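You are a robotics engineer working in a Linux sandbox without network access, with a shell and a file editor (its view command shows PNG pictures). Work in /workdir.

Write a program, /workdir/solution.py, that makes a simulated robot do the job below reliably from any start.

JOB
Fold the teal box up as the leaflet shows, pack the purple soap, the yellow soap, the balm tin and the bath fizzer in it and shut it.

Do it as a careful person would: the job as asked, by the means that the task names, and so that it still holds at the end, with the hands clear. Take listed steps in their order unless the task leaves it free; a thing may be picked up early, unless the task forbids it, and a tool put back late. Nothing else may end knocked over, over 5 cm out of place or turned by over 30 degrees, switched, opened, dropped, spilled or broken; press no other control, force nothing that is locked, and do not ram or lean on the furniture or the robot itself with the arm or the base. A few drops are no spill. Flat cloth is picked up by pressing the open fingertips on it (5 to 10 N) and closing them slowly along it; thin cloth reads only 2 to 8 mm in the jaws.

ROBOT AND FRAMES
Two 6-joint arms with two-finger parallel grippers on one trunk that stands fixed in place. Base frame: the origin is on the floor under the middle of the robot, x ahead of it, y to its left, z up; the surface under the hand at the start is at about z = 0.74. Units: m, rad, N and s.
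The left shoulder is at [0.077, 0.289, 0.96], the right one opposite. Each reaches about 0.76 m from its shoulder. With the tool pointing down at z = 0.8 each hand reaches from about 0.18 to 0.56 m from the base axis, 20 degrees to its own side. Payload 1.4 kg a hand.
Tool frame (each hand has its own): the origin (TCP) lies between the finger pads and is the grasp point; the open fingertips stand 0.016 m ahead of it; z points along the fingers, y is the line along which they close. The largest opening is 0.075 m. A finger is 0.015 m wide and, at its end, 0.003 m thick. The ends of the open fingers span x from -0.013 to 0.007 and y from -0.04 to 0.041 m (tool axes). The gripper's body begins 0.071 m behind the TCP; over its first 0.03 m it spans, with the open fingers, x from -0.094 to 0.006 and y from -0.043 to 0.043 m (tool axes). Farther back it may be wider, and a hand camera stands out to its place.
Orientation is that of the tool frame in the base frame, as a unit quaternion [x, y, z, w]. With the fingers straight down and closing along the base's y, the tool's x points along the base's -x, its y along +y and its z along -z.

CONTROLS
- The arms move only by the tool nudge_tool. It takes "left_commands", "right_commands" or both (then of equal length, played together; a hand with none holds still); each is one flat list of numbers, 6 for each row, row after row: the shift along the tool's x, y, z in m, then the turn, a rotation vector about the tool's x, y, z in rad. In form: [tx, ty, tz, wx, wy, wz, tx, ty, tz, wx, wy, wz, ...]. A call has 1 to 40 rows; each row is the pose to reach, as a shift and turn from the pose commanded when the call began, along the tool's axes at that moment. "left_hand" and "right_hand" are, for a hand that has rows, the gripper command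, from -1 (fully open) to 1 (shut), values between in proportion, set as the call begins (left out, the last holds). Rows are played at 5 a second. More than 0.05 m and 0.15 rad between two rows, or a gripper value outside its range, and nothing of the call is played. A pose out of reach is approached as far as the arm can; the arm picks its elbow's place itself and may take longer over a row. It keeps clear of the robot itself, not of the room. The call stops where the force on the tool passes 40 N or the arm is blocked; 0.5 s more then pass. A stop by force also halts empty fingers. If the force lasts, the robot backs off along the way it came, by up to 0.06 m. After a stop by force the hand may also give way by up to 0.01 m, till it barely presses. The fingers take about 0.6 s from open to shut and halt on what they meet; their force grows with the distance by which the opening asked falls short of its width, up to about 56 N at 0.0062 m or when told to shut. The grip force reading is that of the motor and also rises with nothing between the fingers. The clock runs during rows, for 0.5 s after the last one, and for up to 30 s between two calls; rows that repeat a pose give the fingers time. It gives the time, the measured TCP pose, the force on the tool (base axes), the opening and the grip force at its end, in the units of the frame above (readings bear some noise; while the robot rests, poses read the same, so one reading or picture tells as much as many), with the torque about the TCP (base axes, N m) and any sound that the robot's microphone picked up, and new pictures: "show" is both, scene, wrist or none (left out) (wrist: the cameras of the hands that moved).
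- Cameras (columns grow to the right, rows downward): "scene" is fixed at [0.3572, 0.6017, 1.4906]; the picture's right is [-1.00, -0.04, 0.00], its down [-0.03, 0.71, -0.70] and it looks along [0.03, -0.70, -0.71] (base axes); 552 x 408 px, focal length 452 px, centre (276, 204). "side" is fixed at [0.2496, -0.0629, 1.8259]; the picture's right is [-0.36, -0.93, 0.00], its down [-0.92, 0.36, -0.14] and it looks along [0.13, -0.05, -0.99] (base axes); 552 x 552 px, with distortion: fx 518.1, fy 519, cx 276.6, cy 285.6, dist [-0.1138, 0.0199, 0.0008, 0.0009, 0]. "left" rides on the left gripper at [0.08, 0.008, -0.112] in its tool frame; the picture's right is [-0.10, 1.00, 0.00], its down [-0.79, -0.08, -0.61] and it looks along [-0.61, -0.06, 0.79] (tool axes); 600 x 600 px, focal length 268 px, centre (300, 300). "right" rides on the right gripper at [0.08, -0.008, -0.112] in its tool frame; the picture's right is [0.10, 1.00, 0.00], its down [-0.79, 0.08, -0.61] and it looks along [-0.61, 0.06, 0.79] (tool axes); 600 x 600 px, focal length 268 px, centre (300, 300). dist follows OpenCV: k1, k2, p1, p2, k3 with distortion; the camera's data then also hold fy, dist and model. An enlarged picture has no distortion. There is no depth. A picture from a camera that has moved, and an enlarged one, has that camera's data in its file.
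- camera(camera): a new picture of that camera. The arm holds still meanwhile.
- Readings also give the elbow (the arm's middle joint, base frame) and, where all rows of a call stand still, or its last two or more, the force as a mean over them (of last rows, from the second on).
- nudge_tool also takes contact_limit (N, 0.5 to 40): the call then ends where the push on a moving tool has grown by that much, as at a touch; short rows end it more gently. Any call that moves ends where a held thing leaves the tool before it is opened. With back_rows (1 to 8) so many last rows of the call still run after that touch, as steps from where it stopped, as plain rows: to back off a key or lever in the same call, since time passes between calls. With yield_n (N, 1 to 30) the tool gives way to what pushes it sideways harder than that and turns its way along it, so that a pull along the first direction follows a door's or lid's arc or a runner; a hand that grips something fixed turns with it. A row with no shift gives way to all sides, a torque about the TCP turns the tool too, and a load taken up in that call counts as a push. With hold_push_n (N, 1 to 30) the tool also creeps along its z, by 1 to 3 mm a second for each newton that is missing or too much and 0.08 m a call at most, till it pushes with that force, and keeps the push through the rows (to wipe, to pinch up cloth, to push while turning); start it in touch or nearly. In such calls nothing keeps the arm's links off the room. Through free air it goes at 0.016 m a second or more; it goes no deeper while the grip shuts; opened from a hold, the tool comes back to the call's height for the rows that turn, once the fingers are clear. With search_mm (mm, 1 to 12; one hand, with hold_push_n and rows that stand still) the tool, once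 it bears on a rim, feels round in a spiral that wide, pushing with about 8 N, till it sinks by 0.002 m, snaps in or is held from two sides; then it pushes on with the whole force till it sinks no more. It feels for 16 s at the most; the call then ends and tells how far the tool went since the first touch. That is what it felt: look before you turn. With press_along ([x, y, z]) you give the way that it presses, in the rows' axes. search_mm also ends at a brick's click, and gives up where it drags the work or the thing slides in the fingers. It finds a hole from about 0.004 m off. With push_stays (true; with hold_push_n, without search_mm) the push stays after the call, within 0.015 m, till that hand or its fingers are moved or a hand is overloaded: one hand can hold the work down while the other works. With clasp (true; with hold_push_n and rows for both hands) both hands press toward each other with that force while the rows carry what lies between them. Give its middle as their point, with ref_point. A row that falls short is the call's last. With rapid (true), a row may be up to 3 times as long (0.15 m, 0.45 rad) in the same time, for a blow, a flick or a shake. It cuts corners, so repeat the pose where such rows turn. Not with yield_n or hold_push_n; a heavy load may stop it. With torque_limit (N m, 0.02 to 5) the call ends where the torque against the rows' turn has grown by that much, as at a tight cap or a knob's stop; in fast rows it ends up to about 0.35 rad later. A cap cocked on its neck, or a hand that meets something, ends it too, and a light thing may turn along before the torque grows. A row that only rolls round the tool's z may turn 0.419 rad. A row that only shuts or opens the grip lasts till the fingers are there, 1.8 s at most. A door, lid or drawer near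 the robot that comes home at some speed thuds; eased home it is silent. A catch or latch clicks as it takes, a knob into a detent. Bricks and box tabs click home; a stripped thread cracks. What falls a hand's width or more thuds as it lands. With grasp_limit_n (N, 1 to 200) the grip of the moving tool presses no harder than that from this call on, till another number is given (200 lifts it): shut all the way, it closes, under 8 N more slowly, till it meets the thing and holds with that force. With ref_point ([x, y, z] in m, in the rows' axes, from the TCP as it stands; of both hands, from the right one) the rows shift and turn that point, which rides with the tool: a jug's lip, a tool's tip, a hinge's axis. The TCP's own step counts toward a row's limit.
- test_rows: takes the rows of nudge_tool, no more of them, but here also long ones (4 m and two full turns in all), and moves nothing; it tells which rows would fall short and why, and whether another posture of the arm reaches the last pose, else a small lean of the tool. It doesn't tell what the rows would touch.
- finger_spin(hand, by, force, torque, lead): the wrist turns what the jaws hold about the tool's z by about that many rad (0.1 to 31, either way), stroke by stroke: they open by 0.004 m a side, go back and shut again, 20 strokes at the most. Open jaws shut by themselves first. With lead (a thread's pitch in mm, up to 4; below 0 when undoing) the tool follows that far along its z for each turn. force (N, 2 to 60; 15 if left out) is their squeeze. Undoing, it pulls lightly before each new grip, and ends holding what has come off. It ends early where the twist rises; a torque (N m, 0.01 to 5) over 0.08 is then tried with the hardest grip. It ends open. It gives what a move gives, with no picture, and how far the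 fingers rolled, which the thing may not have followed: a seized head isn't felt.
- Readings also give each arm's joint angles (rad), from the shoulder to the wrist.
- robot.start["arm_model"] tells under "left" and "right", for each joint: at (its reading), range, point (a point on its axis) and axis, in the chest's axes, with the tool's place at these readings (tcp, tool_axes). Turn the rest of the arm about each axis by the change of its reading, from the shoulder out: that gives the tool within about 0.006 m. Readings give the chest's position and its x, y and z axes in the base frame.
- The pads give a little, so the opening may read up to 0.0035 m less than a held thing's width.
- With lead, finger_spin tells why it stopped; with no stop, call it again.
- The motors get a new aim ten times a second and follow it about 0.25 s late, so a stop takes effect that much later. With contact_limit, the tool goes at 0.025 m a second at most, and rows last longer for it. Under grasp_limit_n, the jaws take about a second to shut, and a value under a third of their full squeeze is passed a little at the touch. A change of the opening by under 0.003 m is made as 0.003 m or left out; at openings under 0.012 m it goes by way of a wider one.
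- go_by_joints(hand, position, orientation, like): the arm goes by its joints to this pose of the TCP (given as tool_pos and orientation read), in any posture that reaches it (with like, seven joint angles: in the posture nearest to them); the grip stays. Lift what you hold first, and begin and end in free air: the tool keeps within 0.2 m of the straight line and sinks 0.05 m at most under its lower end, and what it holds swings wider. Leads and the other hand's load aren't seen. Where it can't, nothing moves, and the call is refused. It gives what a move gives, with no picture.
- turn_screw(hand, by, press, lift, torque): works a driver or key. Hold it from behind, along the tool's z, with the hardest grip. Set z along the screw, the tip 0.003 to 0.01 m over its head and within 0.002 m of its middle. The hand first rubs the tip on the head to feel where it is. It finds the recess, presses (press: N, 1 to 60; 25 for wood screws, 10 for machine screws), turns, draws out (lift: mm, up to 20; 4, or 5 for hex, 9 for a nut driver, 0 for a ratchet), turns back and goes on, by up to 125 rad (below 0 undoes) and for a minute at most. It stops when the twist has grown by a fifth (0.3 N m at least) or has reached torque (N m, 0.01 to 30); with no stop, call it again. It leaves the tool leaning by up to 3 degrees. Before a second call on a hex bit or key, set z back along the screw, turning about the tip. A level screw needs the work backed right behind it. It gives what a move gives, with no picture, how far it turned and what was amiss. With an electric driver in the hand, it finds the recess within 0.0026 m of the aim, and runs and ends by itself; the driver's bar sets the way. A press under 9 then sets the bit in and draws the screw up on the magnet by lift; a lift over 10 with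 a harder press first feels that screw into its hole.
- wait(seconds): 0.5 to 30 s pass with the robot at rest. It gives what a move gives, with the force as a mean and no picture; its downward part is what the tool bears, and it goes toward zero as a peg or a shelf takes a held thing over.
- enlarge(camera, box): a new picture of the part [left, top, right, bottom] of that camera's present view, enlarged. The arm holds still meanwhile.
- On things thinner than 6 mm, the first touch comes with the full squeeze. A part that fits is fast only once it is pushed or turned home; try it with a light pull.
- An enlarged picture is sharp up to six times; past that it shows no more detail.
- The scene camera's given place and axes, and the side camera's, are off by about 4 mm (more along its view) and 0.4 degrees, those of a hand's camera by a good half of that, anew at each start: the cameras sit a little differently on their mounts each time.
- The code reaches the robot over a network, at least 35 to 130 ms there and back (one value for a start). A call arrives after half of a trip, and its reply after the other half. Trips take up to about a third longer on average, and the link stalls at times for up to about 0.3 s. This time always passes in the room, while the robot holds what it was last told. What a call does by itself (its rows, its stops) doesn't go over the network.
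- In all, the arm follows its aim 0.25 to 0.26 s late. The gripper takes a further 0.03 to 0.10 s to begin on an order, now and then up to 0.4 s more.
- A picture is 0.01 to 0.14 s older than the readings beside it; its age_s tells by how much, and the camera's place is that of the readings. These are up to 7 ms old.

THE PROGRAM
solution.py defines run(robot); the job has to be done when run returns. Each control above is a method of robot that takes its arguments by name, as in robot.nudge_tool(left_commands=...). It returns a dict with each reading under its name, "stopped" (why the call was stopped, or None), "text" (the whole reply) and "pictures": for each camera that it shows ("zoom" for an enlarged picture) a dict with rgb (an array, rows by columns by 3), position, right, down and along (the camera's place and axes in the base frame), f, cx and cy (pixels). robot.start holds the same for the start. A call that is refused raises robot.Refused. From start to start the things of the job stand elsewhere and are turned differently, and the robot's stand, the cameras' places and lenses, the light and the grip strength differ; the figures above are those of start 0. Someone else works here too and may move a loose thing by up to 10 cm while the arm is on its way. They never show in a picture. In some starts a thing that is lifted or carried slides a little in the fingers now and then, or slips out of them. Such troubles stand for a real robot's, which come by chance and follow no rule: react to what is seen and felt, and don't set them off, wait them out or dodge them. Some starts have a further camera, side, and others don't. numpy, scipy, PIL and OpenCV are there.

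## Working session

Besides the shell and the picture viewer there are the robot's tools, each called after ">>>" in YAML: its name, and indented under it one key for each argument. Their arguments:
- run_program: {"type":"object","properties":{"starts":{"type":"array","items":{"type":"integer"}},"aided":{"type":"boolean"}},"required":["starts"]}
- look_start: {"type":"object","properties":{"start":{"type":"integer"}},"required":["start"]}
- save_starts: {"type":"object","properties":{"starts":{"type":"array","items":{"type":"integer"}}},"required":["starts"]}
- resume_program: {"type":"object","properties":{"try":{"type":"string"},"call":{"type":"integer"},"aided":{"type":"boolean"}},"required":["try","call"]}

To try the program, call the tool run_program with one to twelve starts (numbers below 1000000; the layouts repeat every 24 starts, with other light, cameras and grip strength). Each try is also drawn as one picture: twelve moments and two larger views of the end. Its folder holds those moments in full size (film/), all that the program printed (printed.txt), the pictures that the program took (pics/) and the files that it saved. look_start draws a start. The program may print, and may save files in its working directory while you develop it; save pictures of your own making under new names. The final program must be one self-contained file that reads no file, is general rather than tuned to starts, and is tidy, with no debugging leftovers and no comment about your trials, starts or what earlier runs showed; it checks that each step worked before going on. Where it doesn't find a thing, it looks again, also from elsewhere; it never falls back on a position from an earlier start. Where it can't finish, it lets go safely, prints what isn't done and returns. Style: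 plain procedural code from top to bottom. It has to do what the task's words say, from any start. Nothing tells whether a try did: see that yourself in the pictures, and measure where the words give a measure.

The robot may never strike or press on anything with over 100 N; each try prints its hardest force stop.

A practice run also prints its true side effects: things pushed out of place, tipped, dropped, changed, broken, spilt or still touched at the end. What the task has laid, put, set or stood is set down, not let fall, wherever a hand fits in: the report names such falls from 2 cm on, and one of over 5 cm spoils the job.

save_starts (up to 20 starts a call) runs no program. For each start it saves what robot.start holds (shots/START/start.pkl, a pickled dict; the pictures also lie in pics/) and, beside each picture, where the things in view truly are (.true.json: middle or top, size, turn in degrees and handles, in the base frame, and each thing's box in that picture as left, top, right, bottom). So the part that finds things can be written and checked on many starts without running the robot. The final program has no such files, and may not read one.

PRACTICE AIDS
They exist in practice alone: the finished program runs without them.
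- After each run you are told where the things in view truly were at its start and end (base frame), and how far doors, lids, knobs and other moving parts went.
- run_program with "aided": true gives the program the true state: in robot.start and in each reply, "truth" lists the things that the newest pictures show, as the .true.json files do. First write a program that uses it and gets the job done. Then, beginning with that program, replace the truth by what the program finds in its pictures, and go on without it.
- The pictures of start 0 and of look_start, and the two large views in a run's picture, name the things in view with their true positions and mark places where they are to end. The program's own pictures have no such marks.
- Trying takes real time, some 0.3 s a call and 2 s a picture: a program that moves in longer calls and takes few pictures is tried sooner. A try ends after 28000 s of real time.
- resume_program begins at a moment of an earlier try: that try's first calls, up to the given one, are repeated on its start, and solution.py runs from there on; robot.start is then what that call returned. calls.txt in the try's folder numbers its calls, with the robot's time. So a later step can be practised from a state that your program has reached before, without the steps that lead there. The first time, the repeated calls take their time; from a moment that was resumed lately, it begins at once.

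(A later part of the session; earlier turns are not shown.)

```bash
cd /workdir; ls; wc -l src/*; cat src/c_box.py
```

```text
__pycache__
dev
pics
runs
shots
solution.py
src
start0
  283 src/a_arm.py
  325 src/b_see.py
   92 src/bb_things.py
  234 src/c_box.py
  317 src/d_fold.py
  188 src/e_carry.py
  168 src/f_lid.py
   49 src/g_run.py
 1656 total


# ---------------------------------------------------------------- looking round and backing off

OPEN, SHUT = 0.075, 0.0


def own_side(h, M):
    """A pose given for the left hand, mirrored if the hand is the right one."""
    flip = np.diag([1.0, SIGN[h], 1.0, 1.0])
    return flip @ M @ flip


def home(h):
    return own_side(h, pose(DOWN, [0.30, 0.14, 0.95]))


def aside(h):
    return own_side(h, pose(DOWN, [0.30, 0.25, 0.95]))


def go_home(hands=HANDS):
    move({h: home(h) for h in hands}, {h: OPEN for h in hands}, by_joints=True, grasp_limit_n=200)
    for h in S.adrift & set(hands):
        regain(h)


def rise(hands, height):
    """Lift the fingertips straight up to a height above the table."""
    move({h: shifted(aimed(h), [0, 0, max(0.0, TABLE + height - apply(aimed(h), TIP)[2])]) for h in hands})


def back_off():
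    """Let go of whatever is held and take both hands up and home."""
    for _ in range(3):
        try:
            relax(*HANDS)
            move({}, {h: min(OPEN, jaws(h) + 0.014) for h in HANDS}, linger=2, grasp_limit_n=200)
            rise(HANDS, 0.1)
            return go_home()
        except Failed:
            pass


def persist(step, *args, tries=4):
    """Do a step; where it fails, back off and try again."""
    for failures in range(tries):
        S.failures = failures
        try:
            return step(*args)
        except Failed as failure:
            LOG('!!FAILED', step.__name__, [a for a in args if isinstance(a, str)], failure)
            if failures == tries - 1:
                raise
            back_off()


def views_from(R, place):
    """Pictures from both hands, the left one at this pose and the right one opposite."""
    move({h: own_side(h, pose(R, place)) for h in HANDS}, {h: OPEN for h in HANDS}, by_joints=True, linger=1)
    return take_views()


def find_blank():
    """Look at the flat box in postures like those of the work, calibrate on it and note the things in view."""
    S.balance = {}
    views = [view for R, place in (
        (DOWN, (0.30, 0.14, 0.95)), (DOWN, (0.27, 0.13, 0.86)), (DOWN, (0.42, 0.13, 0.86)),
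        (Rz(-90) @ DOWN, (0.38, 0.16, 0.86)), (Rx(-40) @ Rz(-90) @ DOWN, (0.40, 0.15, 0.86)),
        (Rx(-45) @ DOWN, (0.36, 0.15, 0.84)), (Ry(-30) @ DOWN, (0.38, 0.13, 0.93)),
        (Rz(25) @ DOWN, (0.31, 0.14, 0.88))) for view in views_from(R, place)]
    if not any(calibrate(views, yaw) for yaw in (0, np.pi)):
        raise Failed('the flat box was not found')
    S.things = spot_things(views)


def find_box(*hinges):
    """Measure the box and these hinges from above, and from elsewhere if it isn't seen there."""
    for R, place in ((DOWN, (0.30, 0.14, 0.95)), (Rz(-50) @ DOWN, (0.33, 0.22, 0.95)),
                     (Ry(-25) @ DOWN, (0.34, 0.18, 0.97))):
        if locate(views_from(R, place), hinges):
            LOG('found', S.place, {k: round(S.folds[k]) for k in hinges})
            return
    raise Failed('the box was not found')


def look(h, *hinges):
    """Measure the box from where a hand hovers, and make sure that it still lies where the hand expects it."""
    place = S.place
    if not locate(take_views([h]), hinges):
        raise Failed('the box was lost from sight')
    if np.linalg.norm((S.place - place) * [1, 1, 0.15]) > 0.025:
        raise Failed('the box has been moved')


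# ---------------------------------------------------------------- hands on the box

def spot(x, y, R):
    """A place on the flat card for the shut fingertips, with the hand's orientation, in the box frame."""
    return pose(R, [x, y, HALF + 0.0015] - R @ TIP)


def pin(h, place, height=0.0, force=0.0):
    """The aim for a hand above such a place, or pressing on it."""
    return pressing(h, shifted(box_frame() @ place, [0, 0, height]), [0, 0, -force])


def hinge(name, along=0.0):
    """A crease's frame: x along it, y toward the flat flap's edge, z out of the inner face of its parent."""
    p = PANELS[name]
    axes = np.c_[p.axis, np.cross([0, 0, 1], p.axis), [0, 0, 1]]
    return panel_poses(S.place, S.folds)[p.parent] @ pose(axes, p.point + along * p.axis)


def at_hinge(h, F, camera, lean, place, outward=0.0, force=(0, 0)):
    """The aim for a hand that closes across the crease F, leans outward and has its camera toward `camera` degrees.

    The point this far outward from between the fingertips is put at `place`, (y, z) in F, and presses with `force`."""
    flip = 1 if F[:2, 0] @ cos_sin(camera) < 0 else -1
    R = Rx(-lean) @ Rz(90 - 90 * flip) @ DOWN
    point = TIP + [0, flip * outward, 0]
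    return pressing(h, F @ pose(R, [0, *place] - R @ point), F[:3, :3] @ [0, *force], point)


def in_hinge(h, F, outward=0.0):
    """Where the point this far outward from between the fingertips is, as (y, z) in F."""
    M = np.linalg.inv(F) @ where(h)
    return apply(M, TIP + [0, np.sign(M[1, 1]) * outward, 0])[1:]


def on_wall(h, name, along, camera, lean):
    """The fingers round a flap that stands up."""
    return at_hinge(h, hinge(name, along), camera, lean, polar(0.019, S.folds[name]))


def grip_wall(h, M, force):
    """Come down to this pose round a flap and grip it."""
    move({h: shifted(M, [0, 0, 0.06])}, {h: 0.034}, by_joints=True)
    move({h: M}, step=0.02)
    move({}, {h: SHUT}, linger=4, grasp_limit_n=force)
    LOG('gripped', jaws(h))
    if not 0.001 < jaws(h) < 0.014:
        raise Failed('the card is not between the fingers')


def let_go(h):
    move({}, {h: 0.034}, linger=1, grasp_limit_n=200)
    rise([h], 0.085)


# ---------------------------------------------------------------- placing the box

FLAT_PLACE = np.array([0.385, 0.065, 0.0])  # the front toward the robot
TURNED_PLACE = np.array([0.375, -0.055, np.pi / 2])  # the front to the right, the lid to the left
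PIVOT = np.array([0.38, 0.11])  # where there is room to turn the blank round
TURNED = Rz(-90)  # from the base's axes to those of the turned box
CAMERA, BODY = np.array([0.1, 0.0, -0.112]), np.array([-0.094, 0.0, -0.09])  # the hand's outermost points


def body_margin(M):
    """Millimetres to spare between a hand at this pose and the robot's trunk."""
    return 1000 * (apply(M, [CAMERA, BODY])[:, 0].min() - 0.17)


def next_place(goal):
    """Where the next stroke takes the flat blank. For a long turn it goes to the pivot first and is turned there."""
    yaw = S.place[2]
    if abs(goal[2] - yaw) < 1:
        return goal
    if np.linalg.norm(apply(box_frame(), [0.04, 0, 0])[:2] - PIVOT) < 0.05:
        yaw += 0.8 * np.sign(goal[2] - yaw)
    return np.array([*(PIVOT - polar(0.04, np.degrees(yaw))), yaw])


def slide_blank(goal):
    """Press on the flat blank with both hands, far apart, and slide it. They go past the goal, because they slip."""
    start, beyond = S.place, np.array([0.018, 0.018, 0.13])
    end = goal + np.clip(0.45 * (goal - start), -beyond, beyond)
    midway = (start + end)[2] / 2
    across = turn([0, 0, -midway]) @ [0, 0.12 + 0.035 * np.sin(midway) ** 2, 0]

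    def on_blank(h, x, place, height):
        R = turn([0, 0, place[2] - midway]) @ own_side(h, pose(Rx(-15) @ Rz(-30) @ DOWN, 0))[:3, :3]
        return pose(R, apply(box_frame(place), [x, 0, HALF + 0.001 + height] + SIGN[h] * across) - R @ TIP)

    def ease(x):
        poses = [(h, on_blank(h, x, place, z)) for h in HANDS for place in (start, end) for z in (0, 0.06)]
        return min(min(reach_margin(h, M), body_margin(M), 20) for h, M in poses)

    def aim(h, place, height, force=0, drag=0):
        return pressing(h, on_blank(h, hub, place, height), drag * np.clip(felt(h), -4, 4) * [1, 1, 0] - [0, 0, force])

    hub = max((0.02, 0.05, -0.01, 0.08, -0.04, 0.19), key=ease)
    LOG('slide', start, goal, hub, ease(hub))
    move({h: aim(h, start, 0.06) for h in HANDS}, {h: SHUT for h in HANDS}, by_joints=True)
    move({h: [aim(h, start, 0.01), aim(h, start, 0), aim(h, start, 0, 5)] for h in HANDS}, step=0.012)
    for t in (0.15, 0.35, 0.55, 0.78, 1, 1):
        move({h: aim(h, start + (end - start) * [t * t, t, t], 0, 5, 1) for h in HANDS}, step=0.012)
    move({h: [aim(h, end, 0.002), aim(h, end, 0.06)] for h in HANDS})
    S.place = goal


def drag_box(goal, walls):
    """Take the box by the handiest of these walls and drag it."""
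    shifts = [box_frame(S.place + t * (goal - S.place)) @ np.linalg.inv(box_frame()) for t in np.linspace(0, 1, 7)]

    def ease(h, M):
        return min(reach_margin(h, M), reach_margin(h, shifted(M, [0, 0, 0.06])), body_margin(M), 60 + 500 * SIGN[h] * M[1, 3])

    grips = [(h, on_wall(h, name, 0, np.degrees(S.place[2]) + camera, lean)) for h in HANDS for name in walls
             for camera in ((90, 270) if name == 'front' else (0, 180)) for lean in (0, -8)]
    h, grip = max(grips, key=lambda g: min(ease(g[0], T @ g[1]) for T in shifts))
    LOG('drag', h, grip[:3, 3], min(ease(h, T @ grip) for T in shifts))
    move({OTHER[h]: aside(OTHER[h])}, by_joints=True)
    grip_wall(h, grip, 15)
    move({h: [T @ grip for T in shifts]}, step=0.02, linger=1)
    push_along(h, [shifts[-1] @ grip], 2)
    S.place = goal
    let_go(h)


def place_box(goal, slack, *hinges, about=0.0):
    """Measure the box and these hinges; bring it to the goal if it is off by more than the slack at x = `about`."""
    for allowed in [slack / 2 if S.failures > 1 else slack] + [slack] * 8:
        find_box(*hinges)
        off = apply(box_frame() - box_frame(goal), [about, 0, 0]) + [0, 0, 0.15 * (S.place - goal)[2]]
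        if np.linalg.norm(off) < allowed:
            return
        walls = [name for name in ('left side', 'right side') if S.folds[name] > 45]
        if walls:
            drag_box(goal, ['front'] if S.folds['inner'] > 80 else walls)
        else:
            slide_blank(next_place(goal))
    raise Failed('the box could not be brought into reach')
```

```bash
cd /workdir; head -c 9000 runs/140_start36/log.txt; echo; ls runs/140_start36 runs/140_start36/pics | head -80
```

```text
20 calibrated [ 0.3962 -0.1071 -0.0372] 1.0 142.5
31 round bath fizzer [ 0.2338 -0.3098  0.7528] [-0.1  0.1  0.8]
35 gripped bath fizzer [ 0.2361 -0.3088 -0.0949] {'cost': np.float64(1.0244196586989545), 'hand': 'right', 'goal': array([ 0.33, -0.36,  0.  ]), 'lean': 0, 'width': 0.046, 'first': np.float64(480.2398181665484), 'last': np.float64(180.0), 'yaw': np.float64(2.8839788824030093)} 0.045
40 down bath fizzer 0.045 [ 0.3287 -0.3587  0.7532] [ 0.  -0.1 -0.1]
44 lies bath fizzer 0.0
54 round yellow soap [ 0.496  -0.3064  0.7532] [ 0.7  0.1 -0.6]
58 gripped yellow soap [ 0.498  -0.3064  0.1313] {'cost': np.float64(5.972641655888766), 'hand': 'right', 'goal': array([ 0.33, -0.46,  0.  ]), 'lean': -42, 'width': 0.042, 'first': np.float64(186.59326675096503), 'last': np.float64(150.0), 'yaw': np.float64(0.11507421326660902)} 0.042
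63 down yellow soap 0.042 [ 0.3271 -0.4594  0.752 ] [ 1.1 -0.4 -1.8]
67 lies yellow soap 0.002
77 round purple soap [0.366  0.1354 0.7542] [0.1 0.4 0.1]
80 gripped purple soap [0.368  0.1365 0.6085] {'cost': np.float64(1.0301637612528145), 'hand': 'left', 'goal': array([0.33, 0.44, 0.  ]), 'lean': 0, 'width': 0.042, 'first': np.float64(214.54597007227065), 'last': np.float64(210.0), 'yaw': np.float64(0.6029409210565462)} 0.042
85 down purple soap 0.042 [0.3287 0.4405 0.7525] [ 0.  -0.1  0.4]
89 lies purple soap 0.004
98 round balm tin [0.4494 0.0963 0.7546] [-0.   0.6  0.1]
102 gripped balm tin [0.452  0.0979 2.8231] {'cost': np.float64(0.1861125594542971), 'hand': 'left', 'goal': array([0.425, 0.44 , 0.   ]), 'lean': 0, 'width': 0.043, 'first': np.float64(510.2860839013872), 'last': np.float64(210.0), 'yaw': np.float64(2.8847863718068014)} 0.042
107 down balm tin 0.042 [0.4244 0.4401 0.7519] [-0.2  0.1  0.5]
111 lies balm tin 0.003
114 == checkpoint cleared call 89
115 found [ 0.3976 -0.1067 -0.0366] {'left side': 0}
115 slide [ 0.3976 -0.1067 -0.0366] [0.385 0.065 0.   ] 0.02 20
131 !!LOOK True 0.954 [80, 67] call 104
131 found [ 0.3989  0.0586 -0.1266] {'left side': 133}
131 drag left [0.4088 0.1364 0.7712] 31.578
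138 gripped 0.0
138 !!FAILED crease_side ['left'] the card is not between the fingers
145 !!LOOK True 0.952 [86, 154] call 115
145 found [ 0.3994  0.0592 -0.1266] {'left side': 135}
145 drag left [0.4092 0.1366 0.7708] 31.607
152 gripped 0.0
152 !!FAILED crease_side ['left'] the card is not between the fingers
158 !!LOOK True 0.953 [81, 155] call 126
158 found [ 0.3991  0.0586 -0.1262] {'left side': 135}
158 drag left [0.4089 0.136  0.7708] 31.613
166 gripped 0.0
166 !!FAILED crease_side ['left'] the card is not between the fingers
172 !!LOOK True 0.953 [77, 155] call 137
172 found [ 0.3994  0.059  -0.1265] {'left side': 135}
172 drag left [0.4093 0.1364 0.7708] 31.591
180 gripped 0.0
180 !!FAILED crease_side ['left'] the card is not between the fingers
186 !!LOOK True 0.952 [80, 160] call 148
186 found [ 0.3997  0.059  -0.1261] {'left side': 135}
186 drag left [0.4096 0.1365 0.7708] 31.547
194 gripped 0.0
194 !!FAILED crease_side ['left'] the card is not between the fingers
200 !!LOOK True 0.953 [82, 159] call 159
200 found [ 0.3999  0.0593 -0.1249] {'left side': 135}
200 drag left [0.4096 0.1367 0.7708] 31.56
207 gripped 0.0
207 !!FAILED crease_side ['left'] the card is not between the fingers
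207 ~~~~~~~~^^
  File "solution.py", line 1763, in _run_stages
    clear_table(); fold_tray(); pack_things(); shut_lid(); ALL('end'); LOG('DONE')
                   ~~~~~~~~~^^
  File "solution.py", line 1622, in fold_tray
    persist(step, h, tries=6)
    ~~~~~~~^^^^^^^^^^^^^^^^^^
  File "solution.py", line 750, in persist
    return step(*args)
  File "solution.py", line 1031, in crease_side
    place_box(FLAT_PLACE, 0.02, name)
    ~~~~~~~~~^^^^^^^^^^^^^^^^^^^^^^^^
  File "solution.py", line 931, in place_box
    drag_box(goal, ['front'] if S.folds['inner'] > 80 else walls)
    ~~~~~~~~^^^^^^^^^^^^^^^^^^^^^^^^^^^^^^^^^^^^^^^^^^^^^^^^^^^^^
  File "solution.py", line 915, in drag_box
    grip_wall(h, grip, 15)
    ~~~~~~~~~^^^^^^^^^^^^^
  File "solution.py", line 843, in grip_wall
    raise Failed('the card is not between the fingers')
<run_path>.Failed: the card is not between the fingers


runs/140_start36:
calls.txt
ck_cleared.pkl
film
film.png
log.txt
pics
printed.txt
solution.py
view001.pkl
view002.pkl
view003.pkl
view004.pkl
view005.pkl
view006.pkl
view007.pkl
view008.pkl
view009.pkl
view010.pkl
view011.pkl
view012.pkl
view013.pkl
view014.pkl
view015.pkl
view016.pkl
view017.pkl
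view018.pkl
view019.pkl
view020.pkl
view021.pkl
view022.pkl
view023.pkl
view024.pkl
view025.pkl
view026.pkl
view027.pkl
view028.pkl

runs/140_start36/pics:
000_left.json
000_left.png
000_right.json
000_right.png
000_scene.json
000_scene.png
000_side.json
000_side.png
002_left.json
002_left.png
003_right.json
003_right.png
005_left.json
005_left.png
006_right.json
006_right.png
008_left.json
008_left.png
009_right.json
009_right.png
012_left.json
012_left.png
013_right.json
013_right.png
015_left.json
015_left.png
016_right.json
016_right.png
019_left.json
019_left.png
020_right.json
020_right.png
022_left.json
022_left.png
023_right.json
023_right.png
026_left.json
026_left.png
027_right.json
027_right.png
032_right.json
```

```bash
cd /workdir; cat src/a_arm.py src/b_see.py
```

```text
"""Fold the teal mailer box as its leaflet shows, pack the four things in it and shut it."""
from itertools import product
from types import SimpleNamespace

import cv2
import numpy as np
from scipy.spatial.transform import Rotation

S = SimpleNamespace()  # what is known of the robot, the box and the things to pack
HANDS = ('left', 'right')
SIGN = {'left': 1, 'right': -1}
OTHER = {'left': 'right', 'right': 'left'}
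TABLE = 0.74


class Failed(Exception):
    """A step could not be done."""


# ---------------------------------------------------------------- poses

def pose(R, p):
    M = np.eye(4)
    M[:3, :3], M[:3, 3] = R, p
    return M


def turn(v):
    return Rotation.from_rotvec(v).as_matrix()


def rotvec(R):
    return Rotation.from_matrix(R).as_rotvec()


def Rx(deg):
    return turn([np.radians(deg), 0, 0])


def Ry(deg):
    return turn([0, np.radians(deg), 0])


def Rz(deg):
    return turn([0, 0, np.radians(deg)])


def apply(M, p):
    return np.asarray(p, float) @ M[:3, :3].T + M[:3, 3]


def between(A, B, t):
    R = A[:3, :3] @ turn(t * rotvec(A[:3, :3].T @ B[:3, :3]))
    return pose(R, A[:3, 3] + t * (B[:3, 3] - A[:3, 3]))


def shifted(M, d):
    return pose(M[:3, :3], M[:3, 3] + d)


def cos_sin(deg):
    return np.cos(np.radians(deg)), np.sin(np.radians(deg))


def polar(radius, deg):
    return radius * np.array(cos_sin(deg))


DOWN = np.diag([-1.0, 1.0, -1.0])
TIP = np.array([0.0, 0.0, 0.016])  # between the fingertips, in the tool frame


# ---------------------------------------------------------------- arms

UPPER, FORE, BEND, WRIST = 0.264, 0.25224, 0.24017, 0.074
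FLANGE = np.array([0.044, 0.0, 0.1663])
JOINT_LOW = np.array([-2.57, -1.52, BEND + 0.15, -1.52, 0.05, -2.045])
JOINT_HIGH = np.array([3.0, 2.04, 3.04, 1.52, 3.09, 2.045])
STIFFNESS = np.array([75.0, 75.0, 75.0, 11.0, 11.0, 10.0])  # N m / rad
DRAG = np.radians([0.33, 0.70, 0.62, 0.45, 0.38, 0.52])  # how far friction leaves a joint behind its aim
PLAY = np.radians([0.18, 0.05, 0.0, 0.08, 0.08, 0.09])  # how far a link stays behind its motor


def fk(h, q):
    s = SIGN[h]
    A = turn([0, 0, -s * q[0]])
    angles = np.array([q[1], q[1] + q[2] - BEND, q[1] + q[2] + q[3]])
    links = np.array([UPPER, FORE, WRIST])
    R = A @ turn([0, angles[2], 0]) @ turn([-s * (q[4] - np.pi / 2), 0, 0]) @ turn([0, 0, -s * q[5]])
    return pose(R, A @ [0.02 + links @ np.sin(angles), 0, links @ np.cos(angles)] + [0.06, 0.3 * s, 0.96] + R @ FLANGE)


def ik(h, M):
    s = SIGN[h]
    p = apply(M, -FLANGE) - [0.06, 0.3 * s, 0.96]
    yaw = np.arctan2(p[1], p[0])
    R = turn([0, 0, -yaw]) @ M[:3, :3]
    pitch = np.arctan2(R[0, 2], R[2, 2]) % (2 * np.pi)
    lean = np.arcsin(np.clip(R[1, 2], -1, 1))
    u, w = np.hypot(p[0], p[1]) - 0.02 - WRIST * np.sin(pitch), p[2] - WRIST * np.cos(pitch)
    elbow = np.arccos(np.clip((u * u + w * w - UPPER ** 2 - FORE ** 2) / (2 * UPPER * FORE), -1, 1))
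    shoulder = np.arctan2(u, w) - np.arctan2(FORE * np.sin(elbow), UPPER + FORE * np.cos(elbow))
    x = (turn([0, pitch, 0]) @ turn([-lean, 0, 0])).T @ R[:, 0]
    return np.array([-s * yaw, shoulder, elbow + BEND, pitch - shoulder - elbow - BEND,
                     np.pi / 2 + s * lean, -s * np.arctan2(x[1], x[0])])


def reach_margin(h, M):
    """Degrees left to the nearest joint limit or to the stretched arm."""
    q = ik(h, M)
    return np.degrees(min((q - JOINT_LOW).min(), (JOINT_HIGH - q).min()))


def jacobian(h, q, point):
    here = apply(fk(h, q), point)
    return np.array([(apply(fk(h, q + d), point) - here) / 1e-5 for d in 1e-5 * np.eye(6)]).T


def reading(h):
    return pose(Rotation.from_quat(S.reply[h + '_orientation']).as_matrix(), S.reply[h + '_tool_pos'])


def link_joints(h):
    return ik(h, reading(h)) - PLAY * S.way[h]


def true_pose(h, q, calibration):
    return shifted(fk(h, q + calibration[:6]), calibration[6:9])


def where(h):
    return true_pose(h, link_joints(h), S.calibration[h])


def joints_for(h, M):
    return ik(h, shifted(M, -S.calibration[h][6:9])) - S.calibration[h][:6]


def aimed(h):
    return true_pose(h, S.aim[h], S.calibration[h])


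def pressing(h, M, force, point=TIP):
    """The pose to aim at so that the soft arm, held up at M, presses with this force."""
    q = ik(h, M)
    return fk(h, q + jacobian(h, q, point).T @ np.clip(force, -S.hardest, S.hardest) / STIFFNESS)


def felt(h, point=TIP):
    """The force that the hand exerts, from how far the joints are from their aim."""
    q = link_joints(h)
    weight = 1 / np.array([0.5, 1, 1, 0.12, 0.12, 0.1])
    torque = STIFFNESS * (S.aim[h] - q)
    return np.linalg.lstsq(jacobian(h, q, point).T * weight[:, None], torque * weight, rcond=None)[0]


def take_stock(h):
    """Take the arm's commanded pose to be the measured one."""
    S.command[h] = reading(h)
    S.aim[h] = ik(h, S.command[h])
    S.way[h] = np.zeros(6)


def begin(robot):
    S.robot, S.reply = robot, robot.start
    S.clicks, S.failures, S.hardest = 0, 0, 27
    S.things, S.on_edge, S.tried = {}, {}, []
    S.command, S.aim, S.way, S.adrift = {}, {}, {}, set()
    S.calibration = {h: np.zeros(15) for h in HANDS}
    for h in HANDS:
        take_stock(h)


def order(control, **arguments):
    """Call one of the robot's controls, keep its readings and count the clicks that it heard."""
    try:
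        S.reply = control(**arguments)
    except S.robot.Refused as refusal:
        raise Failed(f'a move was refused: {refusal}') from None
    S.clicks += S.reply['text'].count('click')


def row_count(A, B, step):
    d = np.linalg.inv(A) @ B
    return max(1, int(np.ceil(max(np.linalg.norm(d[:3, 3]), 0.33 * np.linalg.norm(rotvec(d[:3, :3]))) / step - 1e-6)))


def as_rows(h, poses):
    steps = [np.linalg.inv(S.command[h]) @ M for M in poses]
    return {h + '_commands': [float(x) for M in steps for x in (*M[:3, 3], *rotvec(M[:3, :3]))]}


def reachable(h, path):
    """Ask the robot whether a hand can go through these poses by its joints."""
    q = [S.aim[h]] + [joints_for(h, M) for M in path]
    poses = [fk(h, row) for a, b in zip(q, q[1:]) for row in np.linspace(a, b, 5)[1:]]
    return 'fall short' not in S.robot.test_rows(**as_rows(h, poses))['text']


def play_rows(rows, gap, options):
    """Play rows of joint angles, leading each joint by its friction."""
    commands = [{h: S.command[h] for h in rows}]
    for row in zip(*rows.values()):
        last, goal = commands[-1], {}
        for h, q in zip(rows, row):
            S.way[h] = np.clip(S.way[h] + np.clip(3 * (q - S.aim[h]) / DRAG, -1, 1), -1, 1)
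            S.aim[h] = q
            goal[h] = fk(h, np.clip(q + S.way[h] * (DRAG + PLAY), JOINT_LOW, JOINT_HIGH))
        count = max(row_count(last[h], goal[h], 0.047) for h in rows)
        commands += [{h: between(last[h], goal[h], (i + 1) / count) for h in rows} for i in range(count)]
    for first in range(1, len(commands), 40):
        call = {h + '_hand': float(np.clip(1 - 2 * gap[h] / 0.075, -1, 1)) for h in gap}
        for h in rows:
            call.update(as_rows(h, [row[h] for row in commands[first:first + 40]]))
        order(S.robot.nudge_tool, **call, **options)
        S.command.update(commands[first:first + 40][-1])
        if S.reply['stopped'] or 'out of reach' in S.reply['text']:
            for h in rows:
                take_stock(h)
                S.adrift.add(h)
            if 'force' in str(S.reply['stopped']):
                S.hardest = 22
            raise Failed('a move was cut short')


def move(paths, gap=None, step=0.033, by_joints=False, linger=0, **options):
    """Take the hands through their poses together, at `step` metres a row; `gap` sets the jaws."""
    gap = gap or {}
    paths = {h: p if isinstance(p, list) else [p] for h, p in paths.items()}
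    paths.update({h: [aimed(h)] for h in gap if h not in paths})
    rows = {h: [] for h in paths}
    last = {h: aimed(h) for h in paths}
    for i in range(max(len(p) for p in paths.values())):
        goal = {h: p[min(i, len(p) - 1)] for h, p in paths.items()}
        count = max(row_count(last[h], goal[h], step) for h in paths)
        for h in paths:
            a, b = joints_for(h, last[h]), joints_for(h, goal[h])
            for t in np.arange(1, count + 1) / count:
                rows[h].append(a + t * (b - a) if by_joints else joints_for(h, between(last[h], goal[h], t)))
        last = goal
    play_rows({h: r + r[-1:] * linger for h, r in rows.items()}, gap, options)


def settle(goals, within=0.0015):
    """Bring hands that are in free air right to their poses."""
    for _ in range(2):
        off = [h for h, M in goals.items() if np.linalg.norm(apply(where(h), TIP) - apply(M, TIP)) > within]
        if not off:
            return
        rows = {}
        for h in off:
            error = joints_for(h, goals[h]) - link_joints(h)
            rows[h] = [S.aim[h] + np.where(error * S.way[h] > 0, error, 0.5 * error)] * 2
        play_rows(rows, {}, {})


def push_along(h, path, most, step=0.012):
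    """Take a hand through its poses one by one, each time leading it by the resistance that it feels."""
    for M in path:
        force = felt(h)
        move({h: pressing(h, M, force * min(1, most / (np.linalg.norm(force) + 1e-6)))}, step=step)


def relax(*hands):
    """Stop pushing: aim at where the hands are."""
    move({h: where(h) for h in hands}, step=0.012)


def regain(h):
    """After a move was cut short, give the hand a commanded pose that is known again."""
    M = fk(h, S.aim[h])
    order(S.robot.go_by_joints, hand=h, position=M[:3, 3].tolist(),
          orientation=Rotation.from_matrix(M[:3, :3]).as_quat().tolist())
    S.command[h], S.way[h] = M, np.zeros(6)
    S.adrift.discard(h)


def pause(seconds):
    order(S.robot.wait, seconds=seconds)


def jaws(h):
    return S.reply[h + '_grip_width']


# ---------------------------------------------------------------- the box as a model
# Box frame: origin in the middle of the base, on the card's middle plane; x toward the lid, y to the left.

HALF = 0.00135  # half the card's thickness


def mirrored(points):
    return points + [(x, -y) for x, y in points[::-1]]


def panel(parent, point, axis, corners):
    """A panel of the flat blank (given in mm) with points along the edges of both its faces."""
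    p = np.array(corners) / 1000
    if np.sum(p[:, 0] * np.roll(p[:, 1], -1) - p[:, 1] * np.roll(p[:, 0], -1)) < 0:
        p = p[::-1]
    rim, along = [], []
    for a, b in zip(p, np.roll(p, -1, 0)):
        length = np.linalg.norm(b - a)
        count = max(1, round(length / 0.005))
        for z in (HALF, -HALF):
            rim += [[*(a + (b - a) * (i + 0.5) / count), z] for i in range(count)]
            along += [[*((b - a) / length), 0]] * count
    grid = np.mgrid[-0.17:0.3:0.014, -0.133:0.135:0.014].reshape(2, -1).T
    face = [[*g, 0] for g in grid if cv2.pointPolygonTest(np.float32(p * 1000), tuple(g * 1000), False) > 0]
    return SimpleNamespace(parent=parent, point=np.array([*point, 0]) / 1000, axis=np.array([*axis, 0.0]),
                           corners=p, rim=np.array(rim), along=np.array(along), face=np.array(face).reshape(-1, 3))


def blank():
    panels = {
        'base': panel(None, (0, 0), (1, 0), mirrored([(-76.5, 91.5), (76.5, 91.5)])),
        'front': panel('base', (-76.5, 0), (0, 1), mirrored([(-119.5, 92.5), (-76.5, 92.5)])),
        'top': panel('front', (-119.5, 0), (0, 1), mirrored([(-126.5, 92.5), (-119.5, 92.5)])),
        'inner': panel('top', (-126.5, 0), (0, 1), mirrored(
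            [(-167.5, 33), (-170.3, 33), (-170.3, 67), (-167.5, 67), (-167.5, 85.5), (-126.5, 88.5)])),
        'back': panel('base', (76.5, 0), (0, -1), mirrored([(76.5, 91.5), (120.5, 91.5)])),
        'lid': panel('back', (120.5, 0), (0, -1), mirrored([(120.5, 88), (263.5, 88)])),
        'tuck': panel('lid', (263.5, 0), (0, -1), mirrored([(263.5, 82), (298.6, 70.5)]))}
    wall = [(-74.4, 91.5), (74.4, 91.5), (74.4, 134.4), (-74.4, 134.4)]
    ear = [(73.3, 95), (124, 95), (124, 123), (105, 132.8), (73.3, 132.8)]
    wing = [(126.5, 88), (127.5, 94), (132, 101), (142.5, 109), (164, 122), (243.6, 122), (257, 88)]
    for h, s in SIGN.items():
        panels[h + ' side'] = panel('base', (0, 91.5 * s), (s, 0), [(x, s * y) for x, y in wall])
        panels[h + ' front ear'] = panel(h + ' side', (-73.3, 0), (0, 1), [(-x, s * y) for x, y in ear])
        panels[h + ' back ear'] = panel(h + ' side', (73.3, 0), (0, -1), [(x, s * y) for x, y in ear])
        panels[h + ' wing'] = panel('lid', (0, 88 * s), (s, 0), [(x, s * y) for x, y in wing])
    return panels


PANELS = blank()


def box_frame(place=None):
    x, y, yaw = S.place if place is None else place
    return pose(turn([0, 0, yaw]), [x, y, TABLE + HALF])


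def panel_poses(place, folds):
    poses = {'base': box_frame(place)}
    for name, p in PANELS.items():
        if p.parent:
            R = turn(p.axis * np.radians(folds.get(name, 0)))
            poses[name] = poses[p.parent] @ pose(R, p.point - R @ p.point)
    return poses


# ---------------------------------------------------------------- pictures

GRIPPER = np.s_[380:, 105:525]  # the part of a hand camera's picture that shows the gripper's body


def make_view(h, picture):
    """A hand camera's picture, colour-balanced on the card and sorted into card, background and the rest."""
    rgb = cv2.GaussianBlur(picture['rgb'].astype(np.float32), (0, 0), 0.7)
    total = rgb.sum(2) + 12
    card = ((rgb[..., 1] - rgb[..., 0]) / total > 0.12) & ((rgb[..., 2] - rgb[..., 0]) / total > 0.08)
    if h not in S.balance and card.sum() > 3000:
        S.balance[h] = np.float32([40, 80, 74] / np.median(rgb[card], 0))
    rgb *= S.balance.get(h, 1)
    red, green, blue = cv2.split(rgb)
    total = red + green + blue + 12
    teal = np.minimum(green - red, 1.3 * (blue - red)) / total
    clear = (teal < 0.03) & ((((red - blue) / total > 0.125) & (total > 100)) | (total > 260))
    clear[GRIPPER] = False
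    given = pose(np.c_[picture['right'], picture['down'], picture['along']], picture['position'])
    return SimpleNamespace(hand=h, rgb=rgb, red=red, teal=teal, clear=np.float32(clear),
                           vote=np.float32(teal > 0.1) - clear, f=picture['f'],
                           centre=np.array([picture['cx'], picture['cy']]), q=link_joints(h),
                           mount=np.linalg.inv(reading(h)) @ given, error=np.zeros(6))


def take_views(hands=HANDS):
    return [make_view(h, S.robot.camera(camera=h)['pictures'][h]) for h in hands]


def camera_pose(view, calibration=None):
    c = S.calibration[view.hand] if calibration is None else calibration
    return nudged(true_pose(view.hand, view.q, c) @ pose(turn(c[12:]), c[9:12]) @ view.mount, view.error)


def nudged(C, e):
    return pose(turn(e[3:]) @ C[:3, :3], C[:3, 3] + e[:3])


def project(view, C, points):
    d = (points - C[:3, 3]) @ C[:3, :3]
    return d[..., :2] / np.maximum(d[..., 2:], 0.001) * view.f + view.centre


def lookup(image, uv):
    u, v = np.float32(uv[..., 0] - 0.5), np.float32(uv[..., 1] - 0.5)
    return cv2.remap(image, u, v, cv2.INTER_LINEAR, borderMode=cv2.BORDER_CONSTANT)


def in_front(corners, near=0.02):
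    """The part of a polygon, in camera axes, that lies in front of the camera."""
    if corners[:, 2].min() >= near:
        return corners
    kept = []
    for a, b in zip(corners, np.roll(corners, -1, 0)):
        if a[2] >= near:
            kept.append(a)
        if (a[2] >= near) != (b[2] >= near):
            kept.append(a + (b - a) * (near - a[2]) / (b[2] - a[2]))
    return np.array(kept)


def silhouette(view, C, poses):
    mask = np.zeros(view.red.shape, np.uint8)
    inverse = np.linalg.inv(C)
    for name, M in poses.items():
        A = inverse @ M
        for z in (HALF, -HALF):
            d = in_front(PANELS[name].corners @ A[:3, :2].T + z * A[:3, 2] + A[:3, 3])
            if len(d) > 2:
                uv = d[:, :2] / d[:, 2:] * view.f + view.centre - 0.5
                cv2.fillPoly(mask, [np.int32(np.round(uv * 16))], 1, shift=4)
    return mask


def find_edges(view, C, poses, reach):
    """For points on the model's outline: their panel, their place on it, the edge seen near by, its normal."""
    names = list(poses)
    which = np.concatenate([[i] * len(PANELS[n].rim) for i, n in enumerate(names)])
    local = np.concatenate([PANELS[n].rim for n in names])
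    points = np.concatenate([apply(poses[n], PANELS[n].rim) for n in names])
    twins = np.concatenate([apply(poses[n], PANELS[n].rim * [1, 1, -1]) for n in names])
    along = np.concatenate([PANELS[n].along @ poses[n][:3, :3].T for n in names])
    uv = project(view, C, points)
    t = project(view, C, points + 0.001 * along) - uv
    normal = np.c_[t[:, 1], -t[:, 0]] / (np.linalg.norm(t, axis=1, keepdims=True) + 1e-12)
    mask = silhouette(view, C, poses)
    size = np.array(mask.shape[::-1])

    def covered(distance):
        q = np.clip(uv + distance * normal, 0, size - 1).astype(int)
        return mask[q[:, 1], q[:, 0]] > 0

    normal[covered(2) & ~covered(-2)] *= -1
    keep = covered(-2) & ~covered(2) & ~covered(5) & ~covered(8) & (uv > 4).all(1) & (uv < size - 4).all(1)
    keep &= ((points - C[:3, 3]) @ C[:3, 2] > 0.03) & (((project(view, C, twins) - uv) * normal).sum(1) <= 0)
    which, local, uv, normal = which[keep], local[keep], uv[keep], normal[keep]
    if not keep.any():
        return which, local, uv, normal
    s = np.arange(-reach - 9, reach + 5)
    line = uv[:, None] + s[None, :, None] * normal[:, None]
    teal, clear, red = (lookup(image, line) for image in (view.teal, view.clear, view.red))
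    k = np.arange(9, len(s) - 4)
    good = (np.max([teal[:, k - d] for d in (2, 3, 5, 7, 9)], 0) > 0.1) & (clear[:, k - 3] < 0.5)
    good &= (clear[:, k + 3] > 0.5) & (clear[:, k + 4] > 0.5)
    rise = np.pad(red[:, 2:] - red[:, :-2], ((0, 0), (1, 1)))
    score = good * rise[:, k] * np.exp(-0.5 * (s[k] / (reach + 1)) ** 2)
    row, best = np.arange(len(uv)), k[score.argmax(1)]
    a, b, c = rise[row, best - 1], rise[row, best], rise[row, best + 1]
    offset = s[best] + np.clip(0.5 * (a - c) / np.minimum(a - 2 * b + c, -1e-3), -1, 1)
    found = score.max(1) > 5
    return which[found], local[found], (uv + offset[:, None] * normal)[found], normal[found]


def pose_stack(state, hinges):
    folds = {**S.folds, **dict(zip(hinges, np.degrees(state[3:])))}
    return panel_poses(state[:3], folds)


def fit(views, hinges=(), spread=(0.01, 0.01, 0.06), calibrate=None, reaches=(20, 14, 9, 6, 4, 3)):
    """Fit the box's place, the given hinges and, if a prior is given, the arms' calibration to the outline."""
    n = 3 + len(hinges)
    x = np.concatenate([S.place, np.radians([S.folds[k] for k in hinges]), *S.calibration.values(),
                        np.zeros(6 * len(views))])
    sigma = np.concatenate([spread, np.full(len(hinges), 0.15), *[calibrate or [1e-7] * 15] * 2,
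                            ([0.0012] * 3 + [0.004] * 3) * len(views)])
    start = x.copy()
    for view in views:
        view.error = np.zeros(6)
    for reach in reaches:
        poses = pose_stack(x[:n], hinges)
        edges = [find_edges(view, camera_pose(view), poses, reach) for view in views]
        for _ in range(2):
            stacks = [np.array(list(pose_stack(x[:n] + d, hinges).values())) for d in [0, *1e-5 * np.eye(n)]]
            H, g = np.diag(sigma ** -2.0), (x - start) / sigma ** 2
            for i, (view, (which, local, uv, normal)) in enumerate(zip(views, edges)):
                C = camera_pose(view)
                points = [np.einsum('nij,nj->ni', A[which, :3, :3], local) + A[which, :3, 3] for A in stacks]
                cameras = [nudged(C, d) for d in 1e-5 * np.eye(6)]
                columns = [*range(n), *range(n + 30 + 6 * i, n + 36 + 6 * i)]
                if calibrate:
                    cameras += [camera_pose(view, S.calibration[view.hand] + d) for d in 1e-5 * np.eye(15)]
                    columns += list(n + 15 * HANDS.index(view.hand) + np.arange(15))
                seen = [project(view, C, p) for p in points] + [project(view, D, points[0]) for D in cameras]
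                misses = ((np.array(seen) - uv) * normal).sum(2)
                J, scale = (misses[1:] - misses[0]).T / 1e-5, max(0.7, reach / 4)
                weight = 1 / (scale ** 2 + misses[0] ** 2)
                H[np.ix_(columns, columns)] += J.T @ (J * weight[:, None])
                g[columns] += J.T @ (weight * misses[0])
                view.matches = int(np.sum(np.abs(misses[0]) < 1))
            x = x - np.linalg.solve(H, g)
            S.calibration = {h: x[n + 15 * i:n + 15 * i + 15] for i, h in enumerate(HANDS)}
            for i, view in enumerate(views):
                view.error = x[n + 30 + 6 * i:n + 36 + 6 * i]
    S.place = x[:3]
    S.folds.update(zip(hinges, np.degrees(x[3:n])))


def agreement(views):
    """The share of the model's silhouette, as far as it isn't hidden, in which card is seen."""
    poses = panel_poses(S.place, S.folds)
    inside = [cv2.erode(silhouette(v, camera_pose(v), poses), np.ones((11, 11), np.uint8)) > 0 for v in views]
    votes = np.concatenate([cv2.medianBlur(np.uint8(v.vote + 1), 15)[mask] - 1.0 for v, mask in zip(views, inside)])
    return 1 - np.sum(votes < 0) / (np.sum(votes != 0) + 500)


def search_place(views, reach, swing):
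    """Coarse search for the box's place round the one last known."""
    poses = panel_poses((0, 0, 0), S.folds)
    for view in views:
        view.error = np.zeros(6)
    points = np.concatenate([apply(poses[n], PANELS[n].face) for n in PANELS])
    for step in (0.02, 0.006):
        shifts = np.mgrid[-reach:reach + 1e-6:step, -reach:reach + 1e-6:step].reshape(2, -1).T + S.place[:2]
        best = []
        for yaw in S.place[2] + np.arange(-swing, swing + 1e-6, 5 * step):
            trial = points @ turn([0, 0, yaw]).T + np.c_[shifts, np.zeros(len(shifts))][:, None]
            score = sum(lookup(v.vote, project(v, camera_pose(v), trial)).sum(1) for v in views)
            best.append((score.max(), *shifts[score.argmax()], yaw))
        S.place = np.array(max(best)[1:])
        reach, swing = 0.024, 0.12


def cover(views, folds):
    """The pixels of card, less those of background, within the silhouette of the box folded like this."""
    poses = panel_poses(S.place, folds)
    return sum(np.sum(v.vote[silhouette(v, camera_pose(v), poses) > 0]) for v in views)


def search_folds(views, hinges):
    """Coarse search for the angles of these hinges, leaning to the expected ones."""
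    expected = dict(S.folds)
    for name in list(hinges) * min(2, len(hinges)):
        S.folds[name] = max([expected[name], *range(0, 121, 6)],
                            key=lambda angle: cover(views, {**S.folds, name: angle}) - 1.5 * abs(angle - expected[name]))


def mask_things(view):
    """Take the things to pack and the inside of the tray out of a view, so that they aren't mistaken for the table."""
    shapes = [(THINGS[name].flat * [1.3, 1.4, 1]) @ turn([0, 0, yaw]).T + [x, y, TABLE]
              for name, (x, y, yaw) in S.things.items()]
    if S.folds['inner'] > 45:
        shapes.append(apply(box_frame(), outline(0.14, 0.17, 0.005, (0.022,))))
    inverse = np.linalg.inv(camera_pose(view))
    for points in shapes:
        d = in_front(apply(inverse, np.r_[points, points - [0, 0, 0.02]]))
        if len(d) > 2:
            hull = cv2.convexHull(np.int32(d[:, :2] / d[:, 2:] * view.f + view.centre))
            cv2.fillConvexPoly(view.clear, hull, 0)
    view.vote = np.float32(view.teal > 0.1) - view.clear


def locate(views, hinges=()):
    """Update the box's place and these hinges from the views; False if the model doesn't match them."""
    place, folds = S.place, dict(S.folds)
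    for view in views:
        mask_things(view)
    for reach, swing in ((0, 0), (0.06, 0.3), (0.16, 0.8)):
        S.place, S.folds = place, dict(folds)
        if reach:
            search_place(views, reach, swing)
        fit(views, reaches=(20, 14, 9))
        search_folds(views, hinges)
        fit(views, hinges, reaches=(14, 9, 6, 4, 3))
        if agreement(views) > 0.95 and sum(v.matches for v in views) > 60:
            return True
    S.place, S.folds = place, folds
    return False


def mount_error(views):
    """How far the camera is from its given place on the hand, judged by where it shows the open fingertips."""
    view = views[0]
    finger = np.mean([v.vote != 0 for v in views], 0) < 0.4
    tips = []
    for u, v in project(view, view.mount, np.array([[0.006, 0.039, 0.016], [0.006, -0.039, 0.016]])).astype(int):
        rows, columns = np.nonzero(finger[v - 12:v + 25, u - 15:u + 15])
        if len(rows) < 60:
            return np.zeros(3)
        tips.append([u - 14.5 + np.average(columns, weights=np.clip(rows[30] + 1 - rows, 0, None)),
                     v - 11.5 + rows[:30].mean()])
    rays = np.c_[(tips - view.centre) / view.f, [1, 1]] @ view.mount[:3, :3].T
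    rays /= rays[:, 2:]
    seen = view.mount[:3, 3] + rays.mean(0) * 0.078 / (rays[0, 1] - rays[1, 1])
    return np.clip([0.0046, -0.0002, 0.0113] - seen, -0.007, 0.007)


def calibrate(views, yaw):
    """Find the flat blank, turned about like this, and with it as the target each arm's joint, base and camera errors."""
    S.place, S.folds = np.array([0.45 - 0.065 * np.cos(yaw), 0.0, yaw]), {name: 0.0 for name in PANELS}
    S.calibration = {h: np.zeros(15) for h in HANDS}
    for h in HANDS:
        S.calibration[h][9:12] = mount_error([v for v in views if v.hand == h])
    search_place(views[:4], 0.2, 1.6)
    prior = [0.03] * 6 + [0.006] * 3 + [0.001] * 3 + [0.004] * 3
    fit(views, spread=(0.03, 0.03, 0.2), calibrate=prior, reaches=(45, 35, 25, 18, 12, 8, 5, 4, 3))
    LOG('calibrated', S.place, np.median([agreement([v]) for v in views]), np.median([v.matches for v in views]))
    return np.median([agreement([v]) for v in views]) > 0.99 and np.median([v.matches for v in views]) > 60
```

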